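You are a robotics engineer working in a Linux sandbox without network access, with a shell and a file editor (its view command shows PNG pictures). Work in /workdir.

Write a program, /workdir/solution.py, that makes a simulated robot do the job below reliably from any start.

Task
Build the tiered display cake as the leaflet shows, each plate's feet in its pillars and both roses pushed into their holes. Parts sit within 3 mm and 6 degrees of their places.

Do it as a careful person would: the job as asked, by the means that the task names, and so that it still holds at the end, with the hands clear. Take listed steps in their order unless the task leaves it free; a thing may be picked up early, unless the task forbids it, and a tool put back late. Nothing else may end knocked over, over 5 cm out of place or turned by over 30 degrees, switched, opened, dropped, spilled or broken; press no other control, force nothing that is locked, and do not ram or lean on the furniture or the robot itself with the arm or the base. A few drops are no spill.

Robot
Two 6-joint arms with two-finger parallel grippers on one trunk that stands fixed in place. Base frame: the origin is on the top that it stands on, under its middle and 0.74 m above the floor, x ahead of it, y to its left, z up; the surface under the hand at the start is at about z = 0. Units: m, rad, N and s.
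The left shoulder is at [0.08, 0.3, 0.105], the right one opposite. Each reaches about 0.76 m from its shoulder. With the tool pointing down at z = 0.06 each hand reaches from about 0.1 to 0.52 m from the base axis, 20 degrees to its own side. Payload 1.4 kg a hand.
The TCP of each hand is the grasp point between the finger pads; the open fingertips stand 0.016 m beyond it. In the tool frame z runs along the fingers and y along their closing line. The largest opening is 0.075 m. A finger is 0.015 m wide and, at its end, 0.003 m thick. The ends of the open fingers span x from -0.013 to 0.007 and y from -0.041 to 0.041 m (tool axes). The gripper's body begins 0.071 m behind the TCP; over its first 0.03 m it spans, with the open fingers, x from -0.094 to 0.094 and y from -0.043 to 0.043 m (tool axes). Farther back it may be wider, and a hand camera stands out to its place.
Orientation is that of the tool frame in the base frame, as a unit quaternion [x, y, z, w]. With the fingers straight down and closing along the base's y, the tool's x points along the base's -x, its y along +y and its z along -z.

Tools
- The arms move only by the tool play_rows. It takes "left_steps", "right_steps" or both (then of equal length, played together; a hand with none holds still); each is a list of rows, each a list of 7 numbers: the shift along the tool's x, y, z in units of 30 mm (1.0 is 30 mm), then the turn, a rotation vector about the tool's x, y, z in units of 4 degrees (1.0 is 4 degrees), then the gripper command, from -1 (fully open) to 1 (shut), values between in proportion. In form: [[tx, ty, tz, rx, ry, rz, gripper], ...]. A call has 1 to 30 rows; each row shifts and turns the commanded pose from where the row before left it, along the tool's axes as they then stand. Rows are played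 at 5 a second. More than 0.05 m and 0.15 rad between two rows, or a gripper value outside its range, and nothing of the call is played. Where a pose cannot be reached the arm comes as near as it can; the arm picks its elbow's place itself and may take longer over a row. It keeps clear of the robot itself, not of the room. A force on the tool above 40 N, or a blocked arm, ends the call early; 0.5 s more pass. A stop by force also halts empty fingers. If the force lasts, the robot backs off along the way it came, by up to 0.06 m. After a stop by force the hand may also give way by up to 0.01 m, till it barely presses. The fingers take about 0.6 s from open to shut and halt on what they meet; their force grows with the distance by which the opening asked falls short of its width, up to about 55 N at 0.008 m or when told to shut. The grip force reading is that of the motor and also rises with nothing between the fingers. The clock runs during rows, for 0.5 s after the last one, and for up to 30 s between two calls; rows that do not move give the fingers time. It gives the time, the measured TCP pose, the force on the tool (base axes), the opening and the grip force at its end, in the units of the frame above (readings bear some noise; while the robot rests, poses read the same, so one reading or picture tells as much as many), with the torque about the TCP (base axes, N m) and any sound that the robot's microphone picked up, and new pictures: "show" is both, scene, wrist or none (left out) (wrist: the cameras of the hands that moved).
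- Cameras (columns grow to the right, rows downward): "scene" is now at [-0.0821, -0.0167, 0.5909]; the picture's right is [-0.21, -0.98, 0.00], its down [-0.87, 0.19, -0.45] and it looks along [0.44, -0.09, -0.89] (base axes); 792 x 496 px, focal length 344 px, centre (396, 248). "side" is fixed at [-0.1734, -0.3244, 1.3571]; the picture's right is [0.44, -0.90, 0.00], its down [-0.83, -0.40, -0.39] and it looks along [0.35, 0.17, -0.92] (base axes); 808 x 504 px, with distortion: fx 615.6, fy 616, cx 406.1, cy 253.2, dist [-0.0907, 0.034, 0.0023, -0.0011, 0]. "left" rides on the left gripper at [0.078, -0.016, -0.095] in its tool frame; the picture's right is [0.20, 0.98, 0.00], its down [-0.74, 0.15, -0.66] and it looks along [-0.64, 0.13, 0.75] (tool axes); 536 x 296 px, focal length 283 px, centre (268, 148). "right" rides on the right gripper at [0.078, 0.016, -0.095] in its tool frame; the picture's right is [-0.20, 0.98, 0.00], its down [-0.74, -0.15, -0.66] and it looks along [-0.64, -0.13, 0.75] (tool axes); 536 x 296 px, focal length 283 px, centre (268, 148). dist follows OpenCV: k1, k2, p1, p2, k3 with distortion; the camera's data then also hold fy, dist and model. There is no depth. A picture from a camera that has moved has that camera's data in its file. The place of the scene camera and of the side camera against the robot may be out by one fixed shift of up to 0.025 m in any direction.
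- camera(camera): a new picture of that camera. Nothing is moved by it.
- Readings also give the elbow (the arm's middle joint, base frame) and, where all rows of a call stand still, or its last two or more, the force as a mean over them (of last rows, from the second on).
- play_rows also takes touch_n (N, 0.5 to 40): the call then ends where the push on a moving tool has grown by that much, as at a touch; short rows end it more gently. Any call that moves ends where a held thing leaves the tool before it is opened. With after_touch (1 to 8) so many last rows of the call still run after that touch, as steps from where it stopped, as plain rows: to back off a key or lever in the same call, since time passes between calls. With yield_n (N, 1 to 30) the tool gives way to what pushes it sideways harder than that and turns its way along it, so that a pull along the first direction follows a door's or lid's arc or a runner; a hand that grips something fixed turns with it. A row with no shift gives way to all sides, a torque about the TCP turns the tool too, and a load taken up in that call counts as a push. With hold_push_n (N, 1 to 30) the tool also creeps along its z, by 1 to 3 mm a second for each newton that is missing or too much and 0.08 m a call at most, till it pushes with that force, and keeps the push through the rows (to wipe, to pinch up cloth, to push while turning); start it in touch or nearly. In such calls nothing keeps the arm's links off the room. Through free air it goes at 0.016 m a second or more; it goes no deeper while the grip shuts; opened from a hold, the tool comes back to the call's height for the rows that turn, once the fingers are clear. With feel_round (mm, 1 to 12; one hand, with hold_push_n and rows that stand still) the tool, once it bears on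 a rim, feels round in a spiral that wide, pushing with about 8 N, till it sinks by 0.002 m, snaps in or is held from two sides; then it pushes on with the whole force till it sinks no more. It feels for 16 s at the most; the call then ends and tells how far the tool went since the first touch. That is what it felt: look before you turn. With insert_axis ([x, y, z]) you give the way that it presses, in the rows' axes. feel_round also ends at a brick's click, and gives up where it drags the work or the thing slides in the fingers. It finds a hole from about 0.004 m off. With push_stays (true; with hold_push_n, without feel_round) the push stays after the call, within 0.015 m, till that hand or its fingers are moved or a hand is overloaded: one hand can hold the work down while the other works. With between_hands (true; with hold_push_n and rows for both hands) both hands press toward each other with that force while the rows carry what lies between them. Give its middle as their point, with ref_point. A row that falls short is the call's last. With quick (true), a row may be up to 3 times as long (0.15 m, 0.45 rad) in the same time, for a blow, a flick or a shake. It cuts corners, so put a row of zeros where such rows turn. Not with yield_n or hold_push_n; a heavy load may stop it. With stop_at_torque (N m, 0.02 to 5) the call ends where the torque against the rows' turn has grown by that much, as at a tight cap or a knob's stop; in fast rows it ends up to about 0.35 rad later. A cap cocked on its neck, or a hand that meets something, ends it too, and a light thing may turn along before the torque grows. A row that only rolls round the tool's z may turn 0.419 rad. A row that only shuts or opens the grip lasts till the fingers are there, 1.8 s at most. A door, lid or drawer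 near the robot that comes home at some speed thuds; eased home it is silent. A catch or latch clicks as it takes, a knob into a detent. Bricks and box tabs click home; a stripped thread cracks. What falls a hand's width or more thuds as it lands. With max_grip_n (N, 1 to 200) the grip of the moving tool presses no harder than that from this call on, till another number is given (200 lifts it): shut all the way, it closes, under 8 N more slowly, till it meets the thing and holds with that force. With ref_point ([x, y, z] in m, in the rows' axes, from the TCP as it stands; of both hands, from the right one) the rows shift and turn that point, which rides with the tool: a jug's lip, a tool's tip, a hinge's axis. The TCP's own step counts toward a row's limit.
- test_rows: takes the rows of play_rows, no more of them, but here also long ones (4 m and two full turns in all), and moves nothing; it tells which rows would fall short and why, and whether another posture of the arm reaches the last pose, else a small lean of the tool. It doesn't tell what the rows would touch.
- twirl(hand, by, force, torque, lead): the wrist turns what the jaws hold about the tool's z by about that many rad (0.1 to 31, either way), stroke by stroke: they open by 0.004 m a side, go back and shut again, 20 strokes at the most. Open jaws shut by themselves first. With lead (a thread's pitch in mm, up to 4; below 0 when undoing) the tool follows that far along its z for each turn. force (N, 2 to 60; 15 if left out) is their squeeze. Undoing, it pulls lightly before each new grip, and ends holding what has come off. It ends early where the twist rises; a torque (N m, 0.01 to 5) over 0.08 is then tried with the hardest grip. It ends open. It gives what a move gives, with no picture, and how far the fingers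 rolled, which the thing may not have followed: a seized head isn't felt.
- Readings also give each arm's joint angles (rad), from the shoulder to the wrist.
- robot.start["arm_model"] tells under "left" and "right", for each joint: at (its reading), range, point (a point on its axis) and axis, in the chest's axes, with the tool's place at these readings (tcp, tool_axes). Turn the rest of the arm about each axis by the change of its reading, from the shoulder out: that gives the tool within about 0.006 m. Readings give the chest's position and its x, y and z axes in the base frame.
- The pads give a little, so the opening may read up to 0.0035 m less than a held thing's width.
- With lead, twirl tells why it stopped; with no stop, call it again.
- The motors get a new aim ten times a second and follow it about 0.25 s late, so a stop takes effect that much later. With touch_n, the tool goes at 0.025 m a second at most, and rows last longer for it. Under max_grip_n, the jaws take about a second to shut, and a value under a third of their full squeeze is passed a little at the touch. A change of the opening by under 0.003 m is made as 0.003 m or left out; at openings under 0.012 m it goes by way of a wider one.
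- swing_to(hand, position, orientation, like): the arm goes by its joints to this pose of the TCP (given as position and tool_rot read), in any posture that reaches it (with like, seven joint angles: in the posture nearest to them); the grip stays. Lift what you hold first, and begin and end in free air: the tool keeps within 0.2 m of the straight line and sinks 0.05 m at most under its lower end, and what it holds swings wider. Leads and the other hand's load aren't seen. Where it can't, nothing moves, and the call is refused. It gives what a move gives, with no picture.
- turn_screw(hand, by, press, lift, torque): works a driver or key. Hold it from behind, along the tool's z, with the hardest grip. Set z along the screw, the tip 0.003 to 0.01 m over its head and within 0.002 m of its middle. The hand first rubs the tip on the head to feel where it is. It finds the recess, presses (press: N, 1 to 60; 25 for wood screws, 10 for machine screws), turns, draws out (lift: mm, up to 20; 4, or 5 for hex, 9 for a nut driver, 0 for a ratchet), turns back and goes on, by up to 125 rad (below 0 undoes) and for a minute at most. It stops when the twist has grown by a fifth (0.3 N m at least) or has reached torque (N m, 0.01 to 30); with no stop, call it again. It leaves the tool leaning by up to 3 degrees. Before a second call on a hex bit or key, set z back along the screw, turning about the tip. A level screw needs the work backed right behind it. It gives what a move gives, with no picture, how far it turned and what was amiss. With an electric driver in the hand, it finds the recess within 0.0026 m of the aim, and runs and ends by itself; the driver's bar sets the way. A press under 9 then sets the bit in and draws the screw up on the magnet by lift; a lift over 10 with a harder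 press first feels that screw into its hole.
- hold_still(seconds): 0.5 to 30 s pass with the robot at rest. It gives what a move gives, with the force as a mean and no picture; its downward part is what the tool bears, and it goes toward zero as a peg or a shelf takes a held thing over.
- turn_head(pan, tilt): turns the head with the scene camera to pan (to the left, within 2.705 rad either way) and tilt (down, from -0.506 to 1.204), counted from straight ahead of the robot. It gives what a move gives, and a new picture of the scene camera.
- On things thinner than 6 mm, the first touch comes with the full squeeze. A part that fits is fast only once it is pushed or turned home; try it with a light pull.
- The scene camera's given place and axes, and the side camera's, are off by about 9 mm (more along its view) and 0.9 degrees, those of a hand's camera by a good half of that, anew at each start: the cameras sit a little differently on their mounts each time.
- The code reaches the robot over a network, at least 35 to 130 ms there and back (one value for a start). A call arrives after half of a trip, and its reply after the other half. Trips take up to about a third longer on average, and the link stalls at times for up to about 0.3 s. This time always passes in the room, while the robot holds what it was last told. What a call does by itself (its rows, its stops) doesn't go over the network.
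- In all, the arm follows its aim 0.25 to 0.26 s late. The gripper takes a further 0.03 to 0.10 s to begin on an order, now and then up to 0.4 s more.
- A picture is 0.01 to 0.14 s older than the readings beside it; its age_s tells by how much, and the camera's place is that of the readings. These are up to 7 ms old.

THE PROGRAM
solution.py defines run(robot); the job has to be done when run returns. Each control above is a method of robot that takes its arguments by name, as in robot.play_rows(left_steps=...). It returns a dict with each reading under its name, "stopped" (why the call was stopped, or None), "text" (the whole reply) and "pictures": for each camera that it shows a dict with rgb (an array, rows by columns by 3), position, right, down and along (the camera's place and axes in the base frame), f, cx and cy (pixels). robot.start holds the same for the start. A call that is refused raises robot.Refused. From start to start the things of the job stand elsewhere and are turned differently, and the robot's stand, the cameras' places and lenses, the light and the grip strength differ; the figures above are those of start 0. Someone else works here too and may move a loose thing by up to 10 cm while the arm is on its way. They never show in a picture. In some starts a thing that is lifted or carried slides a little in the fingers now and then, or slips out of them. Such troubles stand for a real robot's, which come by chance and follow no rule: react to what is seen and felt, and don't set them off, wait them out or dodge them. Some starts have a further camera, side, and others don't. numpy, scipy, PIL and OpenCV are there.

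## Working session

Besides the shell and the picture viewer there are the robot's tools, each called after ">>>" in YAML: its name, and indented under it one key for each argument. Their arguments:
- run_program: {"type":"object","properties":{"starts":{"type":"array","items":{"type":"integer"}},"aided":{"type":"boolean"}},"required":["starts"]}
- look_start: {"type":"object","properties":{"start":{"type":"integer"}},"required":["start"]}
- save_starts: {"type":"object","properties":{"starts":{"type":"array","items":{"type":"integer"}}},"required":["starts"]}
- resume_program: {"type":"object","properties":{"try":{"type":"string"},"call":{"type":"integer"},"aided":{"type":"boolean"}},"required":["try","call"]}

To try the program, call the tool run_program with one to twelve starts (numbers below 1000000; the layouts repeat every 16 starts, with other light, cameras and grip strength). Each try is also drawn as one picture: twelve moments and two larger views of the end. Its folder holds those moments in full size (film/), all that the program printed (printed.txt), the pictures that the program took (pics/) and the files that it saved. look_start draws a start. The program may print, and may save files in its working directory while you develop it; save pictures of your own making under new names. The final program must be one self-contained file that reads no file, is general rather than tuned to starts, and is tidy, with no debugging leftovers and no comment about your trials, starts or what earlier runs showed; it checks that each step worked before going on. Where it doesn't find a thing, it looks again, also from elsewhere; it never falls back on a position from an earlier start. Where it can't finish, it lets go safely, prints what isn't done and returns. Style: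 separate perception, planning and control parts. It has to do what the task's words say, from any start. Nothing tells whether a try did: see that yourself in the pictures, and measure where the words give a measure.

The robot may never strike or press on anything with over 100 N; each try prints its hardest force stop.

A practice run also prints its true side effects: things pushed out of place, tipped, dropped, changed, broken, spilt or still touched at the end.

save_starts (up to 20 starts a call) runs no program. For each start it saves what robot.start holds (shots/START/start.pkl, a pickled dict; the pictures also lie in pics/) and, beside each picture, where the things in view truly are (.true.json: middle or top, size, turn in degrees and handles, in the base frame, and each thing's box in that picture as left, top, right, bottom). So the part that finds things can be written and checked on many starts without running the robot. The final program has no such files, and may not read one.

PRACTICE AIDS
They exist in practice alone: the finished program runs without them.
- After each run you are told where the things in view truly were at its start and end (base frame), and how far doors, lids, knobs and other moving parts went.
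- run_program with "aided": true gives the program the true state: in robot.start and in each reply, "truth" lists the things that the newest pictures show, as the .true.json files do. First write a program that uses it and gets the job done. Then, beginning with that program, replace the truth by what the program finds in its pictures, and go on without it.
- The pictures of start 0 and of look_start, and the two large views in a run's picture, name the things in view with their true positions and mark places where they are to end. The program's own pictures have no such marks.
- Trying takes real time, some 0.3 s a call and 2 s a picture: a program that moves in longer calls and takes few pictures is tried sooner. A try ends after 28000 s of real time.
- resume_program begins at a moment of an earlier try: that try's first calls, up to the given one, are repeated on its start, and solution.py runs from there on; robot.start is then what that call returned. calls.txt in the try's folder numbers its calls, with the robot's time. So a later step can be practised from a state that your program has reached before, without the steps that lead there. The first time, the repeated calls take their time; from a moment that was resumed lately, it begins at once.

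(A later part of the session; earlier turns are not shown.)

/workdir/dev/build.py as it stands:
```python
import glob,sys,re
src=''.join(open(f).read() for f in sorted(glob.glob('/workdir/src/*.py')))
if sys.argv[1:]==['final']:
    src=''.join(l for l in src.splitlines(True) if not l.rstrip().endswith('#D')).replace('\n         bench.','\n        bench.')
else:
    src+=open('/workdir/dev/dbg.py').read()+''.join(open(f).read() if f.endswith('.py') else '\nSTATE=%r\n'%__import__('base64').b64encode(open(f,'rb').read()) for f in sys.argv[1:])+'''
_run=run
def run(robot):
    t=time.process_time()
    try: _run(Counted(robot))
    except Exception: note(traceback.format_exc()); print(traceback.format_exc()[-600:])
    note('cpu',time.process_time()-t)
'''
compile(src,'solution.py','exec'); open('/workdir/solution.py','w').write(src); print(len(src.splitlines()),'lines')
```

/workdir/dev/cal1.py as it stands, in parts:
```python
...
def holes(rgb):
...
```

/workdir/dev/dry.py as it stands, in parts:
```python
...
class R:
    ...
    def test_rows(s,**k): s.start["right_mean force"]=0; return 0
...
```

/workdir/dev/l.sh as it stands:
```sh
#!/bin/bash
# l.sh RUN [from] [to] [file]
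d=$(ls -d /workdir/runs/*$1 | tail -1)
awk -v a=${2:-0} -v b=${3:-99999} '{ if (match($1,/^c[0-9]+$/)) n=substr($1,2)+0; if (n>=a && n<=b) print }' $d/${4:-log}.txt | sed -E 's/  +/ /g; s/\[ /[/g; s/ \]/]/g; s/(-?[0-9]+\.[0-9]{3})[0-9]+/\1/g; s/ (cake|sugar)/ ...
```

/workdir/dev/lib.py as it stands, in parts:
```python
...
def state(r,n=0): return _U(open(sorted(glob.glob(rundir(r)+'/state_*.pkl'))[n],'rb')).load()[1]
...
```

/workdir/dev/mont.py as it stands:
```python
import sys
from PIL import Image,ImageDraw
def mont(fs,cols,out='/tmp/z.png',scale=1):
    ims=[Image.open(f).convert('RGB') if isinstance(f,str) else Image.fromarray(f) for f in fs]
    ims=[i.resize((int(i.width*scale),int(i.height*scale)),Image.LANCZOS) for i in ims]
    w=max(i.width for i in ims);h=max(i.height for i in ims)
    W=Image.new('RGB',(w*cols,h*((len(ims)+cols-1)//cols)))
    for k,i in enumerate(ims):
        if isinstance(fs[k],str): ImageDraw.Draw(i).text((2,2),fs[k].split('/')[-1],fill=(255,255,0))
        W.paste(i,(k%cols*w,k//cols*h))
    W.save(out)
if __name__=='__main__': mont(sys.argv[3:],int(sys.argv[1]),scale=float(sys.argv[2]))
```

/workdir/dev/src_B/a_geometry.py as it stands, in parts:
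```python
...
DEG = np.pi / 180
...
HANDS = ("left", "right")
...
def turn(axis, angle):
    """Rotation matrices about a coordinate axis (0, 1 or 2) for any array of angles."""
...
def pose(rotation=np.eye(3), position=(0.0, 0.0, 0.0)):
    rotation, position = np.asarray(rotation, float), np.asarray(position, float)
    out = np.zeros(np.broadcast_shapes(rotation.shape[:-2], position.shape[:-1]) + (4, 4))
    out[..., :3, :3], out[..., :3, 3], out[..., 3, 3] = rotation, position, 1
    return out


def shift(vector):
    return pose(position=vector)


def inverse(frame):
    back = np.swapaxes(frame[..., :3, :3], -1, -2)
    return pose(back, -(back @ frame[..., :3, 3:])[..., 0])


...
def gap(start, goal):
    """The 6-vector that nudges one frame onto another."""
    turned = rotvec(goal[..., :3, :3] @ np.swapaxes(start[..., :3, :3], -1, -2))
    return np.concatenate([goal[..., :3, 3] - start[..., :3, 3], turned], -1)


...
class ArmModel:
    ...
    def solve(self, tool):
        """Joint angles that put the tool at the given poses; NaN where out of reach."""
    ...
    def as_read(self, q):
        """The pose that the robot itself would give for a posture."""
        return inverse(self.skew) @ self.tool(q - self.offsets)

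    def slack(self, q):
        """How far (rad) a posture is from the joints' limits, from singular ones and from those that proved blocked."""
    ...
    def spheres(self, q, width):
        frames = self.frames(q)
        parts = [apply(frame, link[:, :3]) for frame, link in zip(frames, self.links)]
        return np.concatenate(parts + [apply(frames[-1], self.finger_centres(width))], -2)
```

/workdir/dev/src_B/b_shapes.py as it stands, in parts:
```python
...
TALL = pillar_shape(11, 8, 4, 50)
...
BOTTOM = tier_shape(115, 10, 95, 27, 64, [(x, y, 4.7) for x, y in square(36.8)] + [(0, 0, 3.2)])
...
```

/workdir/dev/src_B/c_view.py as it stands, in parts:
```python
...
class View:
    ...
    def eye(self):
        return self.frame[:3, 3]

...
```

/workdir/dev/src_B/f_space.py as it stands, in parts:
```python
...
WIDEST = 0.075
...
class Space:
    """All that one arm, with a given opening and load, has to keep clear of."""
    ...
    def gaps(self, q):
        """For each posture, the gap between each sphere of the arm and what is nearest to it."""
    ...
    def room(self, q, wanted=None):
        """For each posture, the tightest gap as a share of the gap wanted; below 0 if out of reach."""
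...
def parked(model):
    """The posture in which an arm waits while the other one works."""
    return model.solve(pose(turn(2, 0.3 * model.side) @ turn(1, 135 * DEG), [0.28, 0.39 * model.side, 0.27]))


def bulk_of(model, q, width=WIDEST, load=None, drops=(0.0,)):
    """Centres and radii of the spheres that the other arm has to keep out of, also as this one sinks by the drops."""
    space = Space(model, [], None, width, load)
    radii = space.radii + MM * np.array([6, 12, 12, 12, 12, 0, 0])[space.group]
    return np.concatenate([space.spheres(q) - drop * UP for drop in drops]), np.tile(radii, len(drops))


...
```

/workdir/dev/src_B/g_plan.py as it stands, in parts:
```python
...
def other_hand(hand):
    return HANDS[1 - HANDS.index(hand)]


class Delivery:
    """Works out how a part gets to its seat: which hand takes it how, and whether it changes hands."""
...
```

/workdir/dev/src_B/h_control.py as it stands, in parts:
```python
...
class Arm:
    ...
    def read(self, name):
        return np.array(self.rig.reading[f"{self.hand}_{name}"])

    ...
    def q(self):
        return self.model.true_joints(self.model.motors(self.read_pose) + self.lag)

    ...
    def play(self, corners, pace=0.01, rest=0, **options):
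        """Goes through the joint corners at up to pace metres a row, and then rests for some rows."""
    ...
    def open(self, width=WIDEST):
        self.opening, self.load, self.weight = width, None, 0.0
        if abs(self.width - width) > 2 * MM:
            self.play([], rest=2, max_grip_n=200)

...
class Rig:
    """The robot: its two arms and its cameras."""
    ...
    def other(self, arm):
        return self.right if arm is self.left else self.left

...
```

```bash
cd /workdir && grep -E "checkpoint|check |lean|aimed|lowered" runs/044_start69/log.txt | cut -c1-190 | tail -42
```

```text
c187 lowered 0.000154 [-0.0712  0.6857 -0.1623  0.2148  0.0019  0.0769] 
c192 check <tall pillar [ 0.348  -0.2131  0.0826] tilt 1.4 az 33 s 0.68> [0.3669 0.1299 1.3794] None [0.7  0.67]  #59 #60
c192 checkpoint 3 tall pillar 
c223 aimed 0.487 0.354 
c224 lowered 0.00033 [-0.2767  0.1303 -0.3278 -0.0375  0.0457  0.399 ] 
c229 check <tall pillar [ 0.2755 -0.2872  0.0825] tilt 1.3 az 90 s 0.67> [ 0.8723 -0.0243  1.3109] None [0.7  0.64]  #69 #70
c229 checkpoint 4 tall pillar 
c271 aimed 1.69 1.12 
c275 aimed 0.458 0.475 
c276 lowered 0.013 [ -0.2006   0.1718 -12.9649   1.326    0.3709  -0.0415] 
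c283 check <tall pillar [ 0.275  -0.2143  0.0835] tilt 0.2 az -128 s 0.65> [0.8136 0.9845 0.195 ] None [0.62 0.67]  #83 #84
c283 checkpoint 5 middle tier 
c350 aimed 0.168 0.653 
c351 lowered 0.00328 [ 1.9182  0.3783 -2.9082  0.1701  0.2433  0.2978] 
c357 check < [ 0.3102 -0.2512  0.1348] tilt 0.1 az 175 s 0.76> [1.4684 0.2927 0.1158] None [0.76]  #94
c357 checkpoint 6 short pillar 
c389 aimed 0.818 0.749 
c390 lowered 0.00275 [-0.4212  1.2466 -2.743   0.1666  0.3003  0.2505] 
c396 check <short pillar [ 0.334  -0.2708  0.1772] tilt 2.5 az 48 s 0.57> [0.8542 1.7507 2.5244] None [0.48 0.63]  #104 #105
c396 checkpoint 7 short pillar 
c459 aimed 0.196 0.634 
c460 lowered 0.00131 [ 0.1146  0.6875 -1.3383 -0.2923 -0.2993 -0.0417] 
c466 check <short pillar [ 0.3332 -0.2282  0.1757] tilt 0.7 az 13 s 0.56> [0.1829 0.1877 0.6524] None [0.73 0.41]  #120 #121
c466 checkpoint 8 short pillar 
c507 aimed 0.216 1.05 
c508 lowered -0.000565 [ 0.7699  0.8058  0.5802  0.5767 -0.1053 -0.4099] 
c513 check <short pillar [ 0.2897 -0.272   0.1759] tilt 0.9 az 68 s 0.58> [0.1209 0.4356 0.8919] None [0.58 0.58]  #131 #132
c513 checkpoint 9 short pillar 
c573 aimed 0.952 0.725 
c574 lowered 0.000221 [-0.062   1.2513 -0.2557  0.158  -0.232   0.0147] 
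c579 check <short pillar [ 0.289  -0.2302  0.1758] tilt 0.6 az 33 s 0.60> [1.8686 0.3001 0.6454] None [0.58 0.62]  #147 #148
c579 checkpoint 10 top tier 
c608 aimed 2.12 0.229 
c611 aimed 0.282 0.188 
c612 lowered 0.00233 [-0.8617  0.7476 -2.2288 -0.0082 -0.1885  0.1265] 
c618 check < [ 0.3108 -0.2504  0.2195] tilt 0.3 az -158 s 0.57> [0.4939 0.0187 0.3382] None [0.57]  #155
c618 checkpoint 11 red rose 
c660 aimed 0.72 0.263 
c662 lowered 0.0116 [ -1.6887   0.2729 -11.3376  -0.0154   2.7095  -0.0533] 
c670 lean [ 0.5292 -1.0583 -0.    ] 0.601 None  #165 #166
c674 check <red rose [ 0.3098 -0.251   0.2506] tilt 4.5 az 38 s 0.51> [2.2178 0.8182 4.5298] None [0.59 0.47]  #167 #168
c677 check <red rose [ 0.3108 -0.2504  0.2501] tilt 1.0 az 9 s 0.58> [0.7229 0.3364 0.9817] None [0.69 0.45 0.7 ]  #169 #170 #171
```

```bash
cd /workdir && cat dev/lib.py && cat dev/show.py && W=200 dev/l.sh 044_start66 265 281 trace; W=200 dev/l.sh 044_start66 366 380 trace
```

```text
import glob,pickle,sys,time,json
sys.path.insert(0,'/workdir/dev')
for _f in sorted(glob.glob('/workdir/src/*.py')): exec(compile(open(_f).read(),_f,'exec'))
np.set_printoptions(precision=3,suppress=True,linewidth=200)
from mont import mont
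def draw(view,things,s=2,others=(),mask=False,crop=None):
    im=cv2.resize(view.rgb,None,fx=s,fy=s,interpolation=cv2.INTER_CUBIC)
    if mask:
        v,u=np.mgrid[0:view.size[1]:2,0:view.size[0]:2]; h=view.bulk.hides(view.eye,view.eye+view.rays(np.c_[u.ravel(),v.ravel()])*2).reshape(u.shape)
        for c in cv2.findContours(h.astype('uint8'),cv2.RETR_LIST,cv2.CHAIN_APPROX_SIMPLE)[0]: cv2.polylines(im,[c*2*s],True,(255,0,255))
    for t in things:
        o=Outline(t,view,[x for x in list(things)+list(others) if x is not t])
        if not len(o.points): continue
        m,p=o.measure(2)
        for px,q in zip(o.pixels,p*np.exp(-.5*m*m)): cv2.circle(im,tuple(np.rint(((px+.5)*s-.5)*16).astype(int)),12,(0,0,255) if q>.3 else (255,0,0),-1,cv2.LINE_AA,4)
        cv2.putText(im,f'{t.name} {t.score:.2f}',tuple((view.project(t.centre)*s+[10,10]).astype(int)),0,.45,(0,255,255))
    if crop:
        c=(view.project(things[0].centre)*s); im=cv2.getRectSubPix(im,(crop*s,crop*s),tuple(map(float,np.rint(c)+.5)))
    return im
def picframe(p): return pose(Rotation.from_matrix(np.c_[p['right'],p['down'],p['along']]).as_matrix(),p['position'])
ARMS={h:ArmModel(h) for h in HANDS}
def logview(l,C=None):
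    o=l['last']; v=View(l['pic'],picframe(l['pic']),None)
    A={h:ArmModel(h) for h in HANDS}
    if C is not None:
        A[l['cam']].base=C@inverse(v.frame)@A[l['cam']].base; v.frame=C
    v.bulk=Bulk([(A[h],A[h].joints(o[h+'_joint angles']),o[h+'_width']) for h in HANDS]); return v
def bundle(pairs,fixed={},pose_sig=(.01,.1),others=lambda t,v:()):
    """pairs: (thing, view). Solves dr,dz per circle. fixed: {(r,z):(fix_r,fix_z)}"""
    keys={};blocks=[]
    for t,v in pairs:
        o=Outline(t,v,others(t,v)); 
        if len(o.points)<12: continue
        m,p=o.measure(3); P=apply(inverse(t.frame),o.points); sh=t.shape
        d=np.abs(norm(P[:,None,:2]-sh.origins[:,:2])-sh.start)+np.abs(P[:,None,2]-sh.origins[:,2]); c=d.argmin(1); ok=d.min(1)<1e-6
        loc=(o.points-v.eye)@v.frame[:3,:3]; sl=v.focal*np.c_[o.normals,-(o.normals*loc[:,:2]).sum(1)/loc[:,2]]/loc[:,2:]@v.frame[:3,:3].T
        A=np.c_[sl,np.cross(o.points-t.frame[:3,3],sl)]; B=np.zeros((len(A),80)); sl=sl@t.frame[:3,:3]
        for i in np.where(ok)[0]:
            og=sh.origins[c[i]]; k=(round(sh.start[c[i]]*1e3,1),round(og[2]*1e3,1)); j=keys.setdefault(k,len(keys))
            B[i,2+2*j]=sl[i]@unit((P[i]-og)*[1,1,0])*MM; B[i,3+2*j]=sl[i,2]*MM; B[i,int(og[2]<0)]=sl[i]@(np.sign(og)*[1,1,0])*MM
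        blocks.append((A[ok],B[ok],m[ok],p[ok]))
    left=[b[2] for b in blocks]
    for sc in (2,1,.7,.7):
        H=np.eye(80)*.05; g=np.zeros(80)
        for k,f in fixed.items():
            for a in (0,1):
                if f[a] and k in keys: H[2+2*keys[k]+a,2+2*keys[k]+a]=1e9
        S=[]
        for (A,B,m,p),l in zip(blocks,left):
            w=p/(1+(l/sc)**2); Ai=np.linalg.inv(A.T@(w[:,None]*A)+np.diag(np.repeat(1/np.array(pose_sig)**2,3))); AB=A.T@(w[:,None]*B)
            H+=B.T@(w[:,None]*B)-AB.T@Ai@AB; g+=B.T@(w*m)-AB.T@Ai@A.T@(w*m); S.append((w,Ai))
        x=np.linalg.solve(H,g); left=[m-B@x-A@Ai@A.T@(w*(m-B@x)) for (A,B,m,p),(w,Ai) in zip(blocks,S)]
    sd=np.sqrt(np.diag(np.linalg.inv(H))); Ball=np.concatenate([b[1] for b in blocks]); l=np.concatenate(left); p=np.concatenate([b[3] for b in blocks])
    print('views',len(blocks),'holes %+.2f±%.2f feet %+.2f±%.2f'%(x[0],sd[0],x[1],sd[1]))
    for k,j in sorted(keys.items(),key=lambda a:a[0][::-1]):
        s=Ball[:,2+2*j]!=0; print('  (%5.1f,%5.1f) -> r %.2f±%.2f z %.2f±%.2f  n %d plain %.2f med %.2f'%(*k,k[0]+x[2+2*j],sd[2+2*j],k[1]+x[3+2*j],sd[3+2*j],s.sum(),p[s].mean(),np.median(abs(l[s]))))
def truth_of(s):
    T=[]
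    for f in glob.glob(f'/workdir/shots/{s%16}/pics/*.true.json'):
        for t in json.load(open(f))['things']:
            if not any(t['centre']==u['centre'] for u in T): T.append(t)
    return T
SH={k:v for k,v in list(globals().items()) if isinstance(v,Shape)}|{'S0':STANDS[MIDDLE],'S1':STANDS[TOP],'B0':BRACKETS[MIDDLE],'B1':BRACKETS[TOP],'B2':BRACKETS[RACK]}
def note(*a,**k): pass
def true_near(p): return ''
def rundir(r): return sorted(glob.glob(f'/workdir/runs/*{r}'))[-1]
def records(r):
    d=rundir(r); out={}
    with open(d+'/views.pkl','rb') as f:
        while True:
            try: x=pickle.load(f); x['dir']=d; out[x['n']]=x
            except EOFError: return out
def unpack(L): return [Thing(SH[k],f,n,s) for k,f,n,s in L if k]
def recview(x):
    b=Bulk.__new__(Bulk); b.__dict__.update(x['bulk'])
    if 'png' in x: rgb=cv2.imdecode(x['png'],1)
    else:
        calls=[int(l.split()[0]) for l in open(x['dir']+'/calls.txt') if 'camera' in l]
        files=sorted([f for f in glob.glob(x['dir']+'/pics/*.png') if '/000_' not in f],key=lambda f:int(f.split('/')[-1].split('_')[0]))
        rgb=cv2.imread(files[calls.index(x['call'])])[...,::-1].copy()
    return View(dict(rgb=rgb,f=x['f'],cx=x['middle'][0]+.5,cy=x['middle'][1]+.5),x['frame'],b,x['balance'])
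def layout(s):
    T=truth_of(s); th={}; loose=[]
    for t in T:
        c=np.array(t['centre']); n=t['name']
        if 'tier' in n:
            sh={'b':BOTTOM,'m':MIDDLE,'t':TOP}[n[0]]; th[sh]=Thing(sh,shift([c[0],c[1],0 if sh is BOTTOM else STAND_HEIGHT]),n)
            if sh in STANDS: th[STANDS[sh]]=Thing(STANDS[sh],th[sh].frame)
        elif n=='leaflet':
            f=pose(turn(2,(t['yaw']+90)*DEG)@turn(1,LEAFLET_LEAN),c); th[LEAFLET]=Thing(LEAFLET,shift([-.022,0,0])@f@shift(-LEAFLET.middle))
        elif 'pillar' in n or 'rose' in n:
            sh=ROSE if 'rose' in n else TALL if 'tall' in n else SHORT; ti=t['tilt']*DEG
            loose.append(Thing(sh,axis_frame(ring(np.sin(ti),np.cos(ti),(t['yaw']-90)*DEG),c)@shift(-sh.middle),n.replace('sugar ','')))
    th[RACK]=Thing(RACK,shift(th[BOTTOM].frame[:3,3]+[0,.285,0]))
    th[BRACKETS[RACK]]=Thing(BRACKETS[RACK],th[RACK].frame)
    return th,loose
class _U(pickle.Unpickler):
    def persistent_load(s,k): return None if k in('*robot','*none') else np.zeros((296,536,3),'uint8') if k=='*pic' else SH.get(k) or globals()[k]
def state(r,n=0): return _U(open(sorted(glob.glob(rundir(r)+'/state_*.pkl'))[n],'rb')).load()[1]
class Refused(Exception): pass
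exec(open('/workdir/dev/lib.py').read())
a=[x for x in sys.argv[2:] if '=' not in x]; o=dict(x.split('=') for x in sys.argv[2:] if '=' in x)
R=records(sys.argv[1]); ims=[]
for n in a:
    for k in ([int(n)] if n.isdigit() else [k for k in R if R[k]['tag']==n]):
        x=R[k]; im=draw(recview(x),[] if 'raw' in o else unpack(x['things']),int(o.get('s',2)),unpack(x['others']),'mask' in o,int(o.get('crop',0))); cv2.putText(im,f"{k} {x['tag']} {x['cam']}",(3,14),0,.5,(255,255,0)); ims.append(im)
mont(ims,int(o.get('cols',2)),scale=float(o.get('z',1)))
c266 left open [281.6 390. 270.9] lead [-1.1 .3 3.4 .4 -.7 .1] q [25. -30. 100. 64. -6. 6.] [.1 -.5 -.2 -.1 .1 .1] F [-.7 -.6 -.7] w .033
c268 right travel [280.9 -388.9 272.1] lead [-.3 -1.3 2.2 -.3 -.7 -.1] q [-25. -30. 100. 65. 5. -5.] [-.4 -.4 .1 -.4 .2 -.2] F [1.4 .2 1.5] w .075
c269 left travel [143.8 358.1 63.] lead [-3. -1.9 1.6 -.6 .2 .4] q [62. 18. 127. 82. -14. -11.] [.7 -.3 .6 .4 .2 .3] F [.3 .2 .3] w .033
c271 left settle [140.8 355.1 63.7] lead [-.5 .1 2.4 -.3 -.1 .2] q [63. 18. 128. 83. -13. -10.] [.3 -.2 -.2 .6 -.1 .2] F [.4 .1 -.1] w .033
c272 left settle [140.3 353.8 65.4] lead [.1 -.2 2.6 -.5 -.3 .6] q [63. 18. 128. 83. -14. -10.] [.5 -.2 -.1 .6 -.4 .3] F [.5 .7 .1] w .033
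c274 left glide [137.1 340. 53.5] lead [1.4 -1.3 .1 .3 -.3 .4] q [62. 18. 132. 79. -14. -11.] [-.2 -.5 .3 -.2 -.5 -.3] F [-1.1 1.9 .2] w .033
c275 left settle [137.1 340. 53.6] lead [1.2 -3.5 -1.7 -.2 . .1] q [62. 18. 132. 79. -14. -11.] [-.7 . .7 -.7 -.6 -.5] F [-.1 .2 .] w .033
c276 left settle [136.7 339. 53.2] lead [1.7 -4.3 -2.6 -. .1 -.2] q [62. 18. 132. 79. -14. -11.] [-1.1 . .9 -1. -.6 -.7] F [.4 1.1 -.2] w .033
c277 left settle [137.4 337.9 52.4] lead [1.3 -3.8 -2.5 -.2 .2 -.3] q [62. 17. 133. 78. -14. -12.] [-1. .3 .7 -.8 -.5 -.5] F [-.1 .7 .] w .033
c279 left glide [137.4 337.9 52.4] lead [1.3 -3.8 -2.5 -.2 .2 -.3] q [62. 17. 133. 78. -14. -12.] [-1. .3 .7 -.8 -.5 -.5] F [.7 1.6 .1] w .033
c280 left glide [139.9 353.2 65.5] lead [-.1 -1.6 -1.7 -.6 .2 -.5] q [63. 18. 128. 83. -13. -10.] [-.5 .7 .3 -.3 -. .1] F [-.4 -1.1 .5] w .033
c281 left travel [199.6 363.3 117.4] lead [2.6 -2.7 -2.6 .2 -.1 -.3] q [59. -19. 128. 78. -20. -45.] [-1.3 -.4 .8 -1. -.1 -1.] F [-.7 -1. -1.2] w .033
c367 left open [196.3 268.2 101.2] lead [1. .4 .5 .1 -.6 -.1] q [3. -26. 130. 74. -2. -48.] [.1 -.4 . -.3 . .1] F [.1 -1. .1] w .033
c368 left travel [146.5 355. 62.2] lead [-.6 -.2 2.6 -.7 -.3 .3] q [56. 20. 125. 83. -11. -10.] [.5 -.1 -.1 .7 -.3 .6] F [-.1 -.3 .] w .033
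c369 left settle [144.4 353.4 65.8] lead [-.7 -1.1 2.5 -.8 -. .4] q [56. 20. 125. 84. -12. -9.] [.4 -. .1 .6 -.3 .3] F [. -.4 .1] w .033
c371 left glide [139.4 337.3 53.6] lead [1.1 -.4 -. .2 -.3 .1] q [55. 19. 131. 80. -13. -10.] [-.1 -.3 .1 -.1 -.3 -.1] F [.5 2.1 -2.3] w .033
c372 left settle [139.6 336.5 50.9] lead [1.2 . .7 -.3 .1 .1] q [55. 19. 131. 79. -13. -10.] [-.1 .3 -.3 .3 -.3 -.] F [-.6 .6 .7] w .033
c373 left settle [139.9 337.1 51.7] lead [.3 1.6 1.9 . .1 -.3] q [55. 20. 131. 79. -13. -10.] [-.1 -. -.6 .6 .2 .1] F [-1.6 1. 1.2] w .033
c374 left glide [136.2 323.7 40.3] lead [.4 -.5 .3 .2 -.3 .3] q [54. 19. 135. 75. -14. -11.] [.1 -.5 .2 -.1 -.2 -.1] F [.3 .6 .] w .033
c375 left settle [135.4 322.8 39.7] lead [-1.7 .4 -.3 .3 -.5 -.1] q [54. 19. 135. 75. -14. -11.] [.4 -.5 .3 -.2 .3 .5] F [-.4 .6 -.5] w .033
c376 left grip [135.8 322.9 39.5] lead [-2.1 .3 -.1 -.1 -.4 -.3] q [54. 19. 135. 75. -14. -11.] [.5 -.2 .2 -.1 .3 .8] F [-.3 -.1 .6] w .016
c377 left glide [146.4 351.4 64.8] lead [-3.7 2. 1.5 -.4 .1 -.4] q [56. 20. 126. 84. -12. -9.] [.8 .2 -.2 .6 .8 .9] F [. -1.1 -.4] w .016
c379 left travel [283.8 -108.9 129.] lead [-6.9 -3.2 3. -.8 -.1 -.7] q [-42. 35. 78. 62. -49. -96.] [-.8 -.7 .8 -.9 -.5 -.3] F [-.6 .1 -.6] w .016
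```

```bash
cd /workdir && python3 dev/show.py 044_start66 88 89 90 116 cols=2 s=1.6 crop=0 2>&1 | tail -3; ls runs/044_start66/film
```

```text
    x=R[k]; im=draw(recview(x),[] if 'raw' in o else unpack(x['things']),int(o.get('s',2)),unpack(x['others']),'mask' in o,int(o.get('crop',0))); cv2.putText(im,f"{k} {x['tag']} {x['cam']}",(3,14),0,.5,(255,255,0)); ims.append(im)
                                                                         ~~~^^^^^^^^^^^^^^
ValueError: invalid literal for int() with base 10: '1.6'
00_0s.png
01_57s.png
02_108s.png
03_180s.png
04_253s.png
05_395s.png
06_553s.png
07_812s.png
08_909s.png
09_1125s.png
10_1317s.png
11_1538s.png
```

```bash
cd /workdir && python3 dev/show.py 044_start66 88 89 90 116 cols=2 s=1 mask=1 z=1.3 2>&1 | tail -3
```

```text
(no output)
```

View /tmp/z.png

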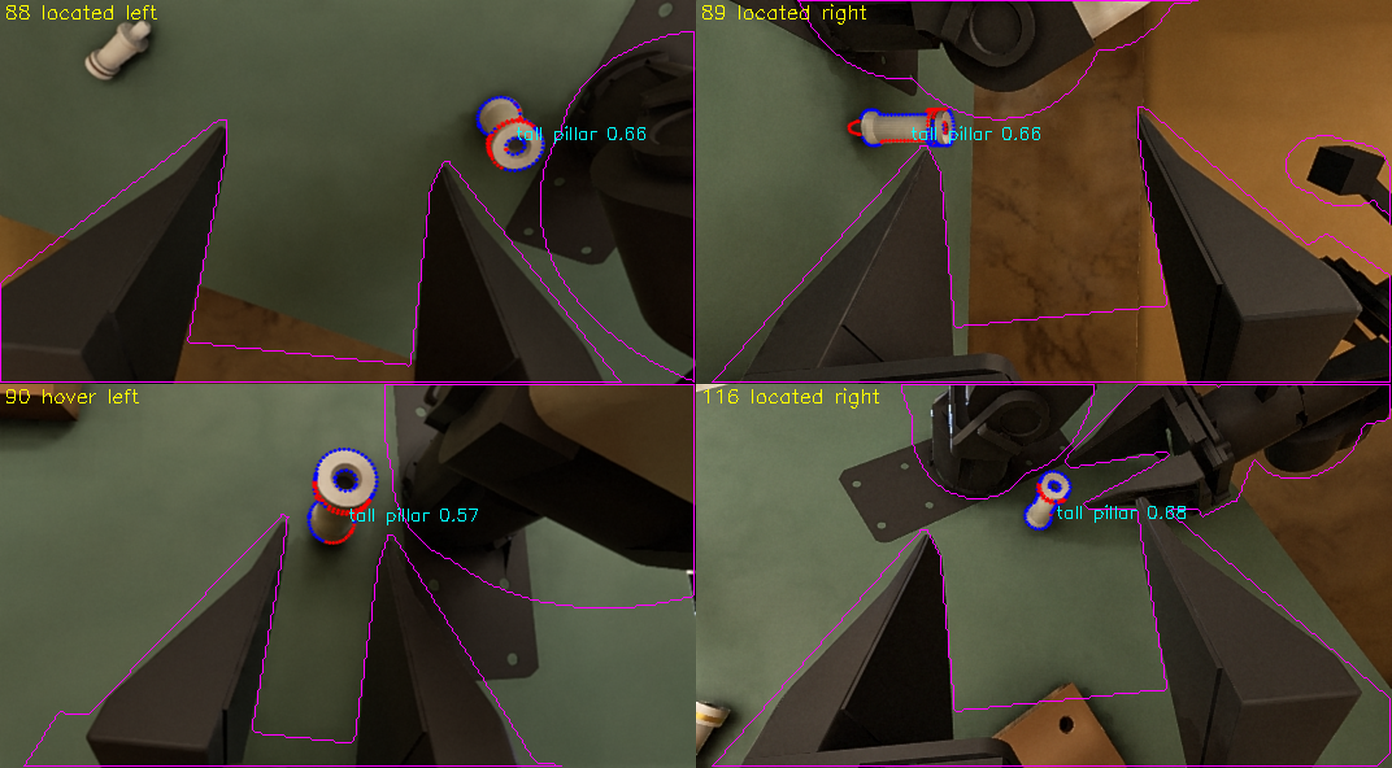

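```bash
cd /workdir && cat > /tmp/foot.py <<'E'
exec(open('/workdir/dev/lib.py').read())
b=state('044_start66',4)
part=[p for p in b.loose if p.name=='tall pillar'][0]
part=replace(part,frame=shift([.134,.32,.013])); things=[t for t in b.things if t.name!='tall pillar' or t in b.seated]
M={a.hand:a.model for a in b.rig.arms}
for m in M.values(): m.shunned.clear()
sf=lambda hand,width,load=None: Space(M[hand],things,bulk_of(M[other_hand(hand)],parked(M[other_hand(hand)])),width,load)
D=Delivery(TALL,b.tiers[BOTTOM].frame@shift(BOTTOM.holes[1]),sf)
tools=part.frame@D.grasps
for hand in HANDS:
  sp=sf(hand,.033); q=M[hand].solve(tools); sl=M[hand].slack(q)
  ok=(sl>.04)&(tools[...,2,2]<0.05)
  print(hand,'reachable',ok.sum())
  g=sp.gaps(q[ok])/sp.WANTED[sp.group]; room=g.min(1); idx=np.argwhere(ok)
  for n in np.argsort(-room)[:14]:
    h,a=idx[n]; t=tools[h,a]; k=g[n].argmin()
    print('  hold',h,'z',t[:3,2].round(2),'x',t[:3,0].round(2),'tcp z %.3f'%t[2,3],'slack %.2f room %.2f'%(sl[h,a],room[n]),'grp',sp.group[k],sp.spheres(q[h,a])[k].round(3))
E
python3 /tmp/foot.py; grep -h "would meet the robot" runs/0[34]*/log.txt | wc -l; grep -l "would meet the robot" runs/0[34]*/log.txt
```

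```text
left reachable 570
  hold 44 z [-0.26 -0.72 -0.64] x [-0.22 -0.6   0.77] tcp z 0.042 slack 0.22 room 0.24 grp 4 [0.15  0.347 0.178]
  hold 44 z [-0.13 -0.75 -0.64] x [-0.11 -0.63  0.77] tcp z 0.042 slack 0.24 room 0.12 grp 4 [0.117 0.392 0.088]
  hold 44 z [-0.38 -0.66 -0.64] x [-0.32 -0.56  0.77] tcp z 0.042 slack 0.20 room 0.06 grp 4 [0.154 0.343 0.178]
  hold 12 z [-0.59 -0.49 -0.64] x [-0.49 -0.41  0.77] tcp z 0.062 slack 0.08 room -0.08 grp 4 [0.163 0.336 0.199]
  hold 44 z [-0.49 -0.59 -0.64] x [-0.41 -0.49  0.77] tcp z 0.042 slack 0.18 room -0.12 grp 4 [0.158 0.34  0.178]
  hold 11 z [-0.56 -0.66 -0.5 ] x [-0.32 -0.38  0.87] tcp z 0.062 slack 0.05 room -0.13 grp 5 [0.117 0.328 0.062]
  hold 12 z [-0.49 -0.59 -0.64] x [-0.41 -0.49  0.77] tcp z 0.062 slack 0.09 room -0.14 grp 5 [0.117 0.328 0.061]
  hold 12 z [-0.66 -0.38 -0.64] x [-0.56 -0.32  0.77] tcp z 0.062 slack 0.08 room -0.20 grp 4 [0.165 0.331 0.199]
  hold 13 z [-0.41 -0.49 -0.77] x [-0.49 -0.59  0.64] tcp z 0.063 slack 0.14 room -0.23 grp 4 [0.143 0.322 0.202]
  hold 44 z [-0.59 -0.49 -0.64] x [-0.49 -0.41  0.77] tcp z 0.042 slack 0.17 room -0.29 grp 4 [0.161 0.335 0.178]
  hold 12 z [-0.72 -0.26 -0.64] x [-0.6  -0.22  0.77] tcp z 0.062 slack 0.07 room -0.32 grp 4 [0.166 0.325 0.199]
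  hold 14 z [-0.32 -0.38 -0.87] x [-0.56 -0.66  0.5 ] tcp z 0.064 slack 0.18 room -0.35 grp 4 [0.127 0.302 0.201]
  hold 13 z [-0.32 -0.56 -0.77] x [-0.38 -0.66  0.64] tcp z 0.063 slack 0.15 room -0.39 grp 5 [0.115 0.324 0.06 ]
  hold 12 z [-0.75 -0.13 -0.64] x [-0.63 -0.11  0.77] tcp z 0.062 slack 0.07 room -0.41 grp 4 [0.167 0.32  0.199]
right reachable 253
  hold 72 z [-0.34  0.94  0.  ] x [-0.94 -0.34  0.  ] tcp z 0.032 slack 0.45 room -0.88 grp 4 [0.239 0.149 0.032]
  hold 73 z [-0.34  0.94  0.  ] x [-0.94 -0.34  0.  ] tcp z 0.032 slack 0.46 room -1.13 grp 4 [0.243 0.15  0.032]
  hold 76 z [-0.64  0.77  0.  ] x [0.77 0.64 0.  ] tcp z 0.032 slack 0.37 room -1.21 grp 4 [0.274 0.288 0.004]
  hold 77 z [-0.64  0.77  0.  ] x [0.77 0.64 0.  ] tcp z 0.032 slack 0.36 room -1.21 grp 4 [0.271 0.286 0.003]
  hold 75 z [-0.64  0.77  0.  ] x [0.77 0.64 0.  ] tcp z 0.032 slack 0.38 room -1.21 grp 4 [0.277 0.291 0.003]
  hold 74 z [-0.34  0.94  0.  ] x [-0.94 -0.34  0.  ] tcp z 0.032 slack 0.46 room -1.36 grp 4 [0.246 0.152 0.032]
  hold 72 z [-0.17  0.98  0.  ] x [-0.98 -0.17  0.  ] tcp z 0.032 slack 0.38 room -1.62 grp 4 [0.064 0.191 0.037]
  hold 77 z [-0.77  0.64  0.  ] x [0.64 0.77 0.  ] tcp z 0.032 slack 0.31 room -1.65 grp 4 [0.254 0.157 0.032]
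  hold 72 z [-0.5   0.87  0.  ] x [-0.87 -0.5   0.  ] tcp z 0.032 slack 0.46 room -1.67 grp 4 [0.267 0.17  0.031]
  hold 75 z [-0.77  0.64  0.  ] x [0.64 0.77 0.  ] tcp z 0.032 slack 0.30 room -1.67 grp 4 [0.259 0.163 0.032]
  hold 76 z [-0.77  0.64  0.  ] x [0.64 0.77 0.  ] tcp z 0.032 slack 0.30 room -1.67 grp 4 [0.256 0.16  0.031]
  hold 74 z [-0.5   0.87  0.  ] x [-0.87 -0.5   0.  ] tcp z 0.032 slack 0.46 room -1.68 grp 4 [0.261 0.195 0.031]
  hold 75 z [-0.87  0.5   0.  ] x [0.5  0.87 0.  ] tcp z 0.032 slack 0.10 room -1.68 grp 4 [0.263 0.2   0.032]
  hold 76 z [-0.87  0.5   0.  ] x [0.5  0.87 0.  ] tcp z 0.032 slack 0.10 room -1.68 grp 4 [0.261 0.196 0.031]
25
runs/030_start2/log.txt
runs/030_start9/log.txt
runs/032_start2/log.txt
runs/033_start2/log.txt
runs/037_start34/log.txt
runs/040_start50/log.txt
runs/044_start66/log.txt
```

```bash
cd /workdir && grep -l test_rows dev/*.py; head -c 600 runs/044_start66/calls.txt; cat > dev/hack_oracle.py <<'E'

def run(robot):
    rig = Rig(robot); rnd = np.random.default_rng(1); out = []
    rig.left.open(0.033); rig.right.open(0.033)
    for arm, count in ((rig.left, 170), (rig.right, 90)):
        m = arm.model; n = 0
        if arm is rig.right:
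            rig.left.play([parked(rig.left.model)], 0.03, rest=2)
        sp = Space(m, [], bulk_of(rig.other(arm).model, rig.other(arm).q), 0.033)
        while n < count:
            az, lean = rnd.uniform(-np.pi, np.pi), rnd.uniform(-75, 75) * DEG
            T = pose(turn(2, az) @ turn(1, np.pi - lean), [rnd.uniform(.15, .2), rnd.uniform(.18, .42), rnd.uniform(.015, .065)])
            path = shift(np.arange(22)[:, None] * np.array([-0.004, 0, 0])) @ T
            q = m.solve(path)
            if not (m.slack(q[:16]) > 0.03).all() or not np.isfinite(q).all() or sp.room(q[0])[0] < 0.8 or sp.gaps(q[15]).min() > 0: continue
            way = np.linspace(arm.aim, q[0], 9)
            if sp.gaps(way).min() < 0.002: continue
            Q = np.r_[way, q[1:]]; tools = m.as_read(Q)
            steps = gap(np.eye(4), inverse(tools[:-1]) @ tools[1:]) / np.repeat([0.03, 4 * DEG], 3)
            rows = np.c_[steps, np.full(len(steps), 1 - 2 * .033 / WIDEST)].round(9)
            try: r = robot.test_rows(**{arm.hand + '_steps': rows.tolist()})
            except robot.Refused as e: r = {'text': 'REFUSED ' + str(e)}
            out.append((arm.hand, Q, r['text'], rig.other(arm).aim)); n += 1
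    pickle.dump(out, open('oracle.pkl', 'wb'))
E
python3 dev/build.py dev/hack_oracle.py
```

```text
dev/dry.py
dev/p4.py
dev/x3.py
dev/x8.py
1 0.9 s swing_to
2 1.7 s swing_to
3 1.8 s camera
4 11.2 s play_rows
5 14.2 s play_rows
6 18.8 s play_rows
7 18.9 s camera
8 25.5 s play_rows
9 25.7 s camera
10 30.8 s play_rows
11 31.0 s camera
12 33.9 s play_rows
13 34.0 s camera
14 39.7 s play_rows
15 39.8 s camera
16 45.4 s play_rows
17 45.5 s camera
18 49.2 s play_rows
19 49.3 s camera
20 56.9 s play_rows
21 57.8 s play_rows
22 57.9 s camera
23 65.1 s play_rows
24 65.2 s camera
25 72.8 s play_rows
26 75.2 s play_rows
27 75.4 s camera
28 82.3 s play_rows
29 85.5 s play_rows
30 85.6 s camera
31 91.0 s play_rows
32 91.2 s camera
33 94.0 s pla2505 lines
```

>>> run_program:
  starts: [2]
  aided: true

```text
start 2: the program ran to its end; ended at 36 s after 263 calls; force stops 0; side effects: none; picture: runs/045_start2/film.png
truly, at the start (base frame, m): middle cake tier middle [0.29, -0.4, 0.063], turned -90.0 degrees; top cake tier middle [0.455, -0.405, 0.06], turned -90.0 degrees; tall pillar middle [0.427, 0.274, 0.032], turned 166.0 degrees; short pillar middle [0.373, 0.348, 0.009], turned 136.0 degrees; tall pillar middle [0.205, 0.271, 0.032], turned -3.0 degrees; short pillar middle [0.216, 0.025, 0.009], turned 177.0 degrees; tall pillar middle [0.16, 0.255, 0.032], turned -165.0 degrees; short pillar middle [0.415, 0.007, 0.009], turned 106.0 degrees; tall pillar middle [0.134, 0.32, 0.032], turned 35.0 degrees; short pillar middle [0.162, 0.054, 0.009], turned -145.0 degrees; pink sugar rose middle [0.491, -0.228, 0.019], turned 61.0 degrees; red sugar rose middle [0.136, -0.089, 0.019], turned 153.0 degrees; bottom cake tier middle [0.31,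 -0.15, 0.032], turned -90.0 degrees; leaflet middle [0.604, 0.053, 0.133], turned -90.0 degrees
truly, at the end (base frame, m): middle cake tier middle [0.29, -0.4, 0.063], turned -90.0 degrees; top cake tier middle [0.455, -0.405, 0.06], turned -90.0 degrees; tall pillar middle [0.427, 0.274, 0.032], turned 166.0 degrees; short pillar middle [0.373, 0.348, 0.009], turned 136.0 degrees; tall pillar middle [0.205, 0.271, 0.032], turned -3.0 degrees; short pillar middle [0.216, 0.025, 0.009], turned 177.0 degrees; tall pillar middle [0.16, 0.255, 0.032], turned -165.0 degrees; short pillar middle [0.415, 0.007, 0.009], turned 106.0 degrees; tall pillar middle [0.134, 0.32, 0.032], turned 35.0 degrees; short pillar middle [0.162, 0.054, 0.009], turned -145.0 degrees; pink sugar rose middle [0.491, -0.228, 0.019], turned 61.0 degrees; red sugar rose middle [0.136, -0.089, 0.019], turned 153.0 degrees; bottom cake tier middle [0.31, -0.15, 0.032], turned -90.0 degrees; leaflet middle [0.604, 0.053, 0.133], turned -90.0 degrees
```

```bash
cd /workdir && cat > /tmp/or.py <<'E'
exec(open('/workdir/dev/lib.py').read())
import re
O=pickle.load(open('/workdir/runs/045_start2/oracle.pkl','rb'))
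for o in O[:2]+O[-2:]: print(o[0],o[2][:500].replace('\n',' | ')); print()
print(Counter((o[0],tuple(sorted(set(re.findall(r'the arm would meet [a-z\' ]+',o[2]))))) for o in O))
E
python3 /tmp/or.py
```

```text
left left hand would fall short: row 16, 17, 18, 19, 20, 21, 22, 23, 24, 25, 26, 27, 28, 29 (row 16: the arm would meet the robot's body; short by 0.007 m and 0.0 rad; no clear posture reaches the last pose from here)

left left hand would fall short: row 26, 27, 28, 29 (row 26: the arm would meet the robot's body; short by 0.006 m and 0.0 rad; no clear posture reaches the last pose from here; it does with the tool turned by [0.0, 0.436, -0.279] rad about the base axes)

right right hand would fall short: row 20, 21, 22, 23, 24, 25, 26, 27, 28, 29 (row 20: the arm would meet the other arm; short by 0.006 m and 0.0 rad; no clear posture reaches the last pose from here)

right right hand would fall short: row 17, 18, 19, 20, 21, 22, 23, 24, 25, 26, 27, 28, 29 (row 17: the arm would meet the other arm; short by 0.005 m and 0.0 rad; no clear posture reaches the last pose from here)

Counter({('left', ("the arm would meet the robot's body",)): 169, ('right', ("the arm would meet the robot's body",)): 58, ('right', ('the arm would meet the other arm',)): 31, ('left', ()): 1, ('right', ()): 1})
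```

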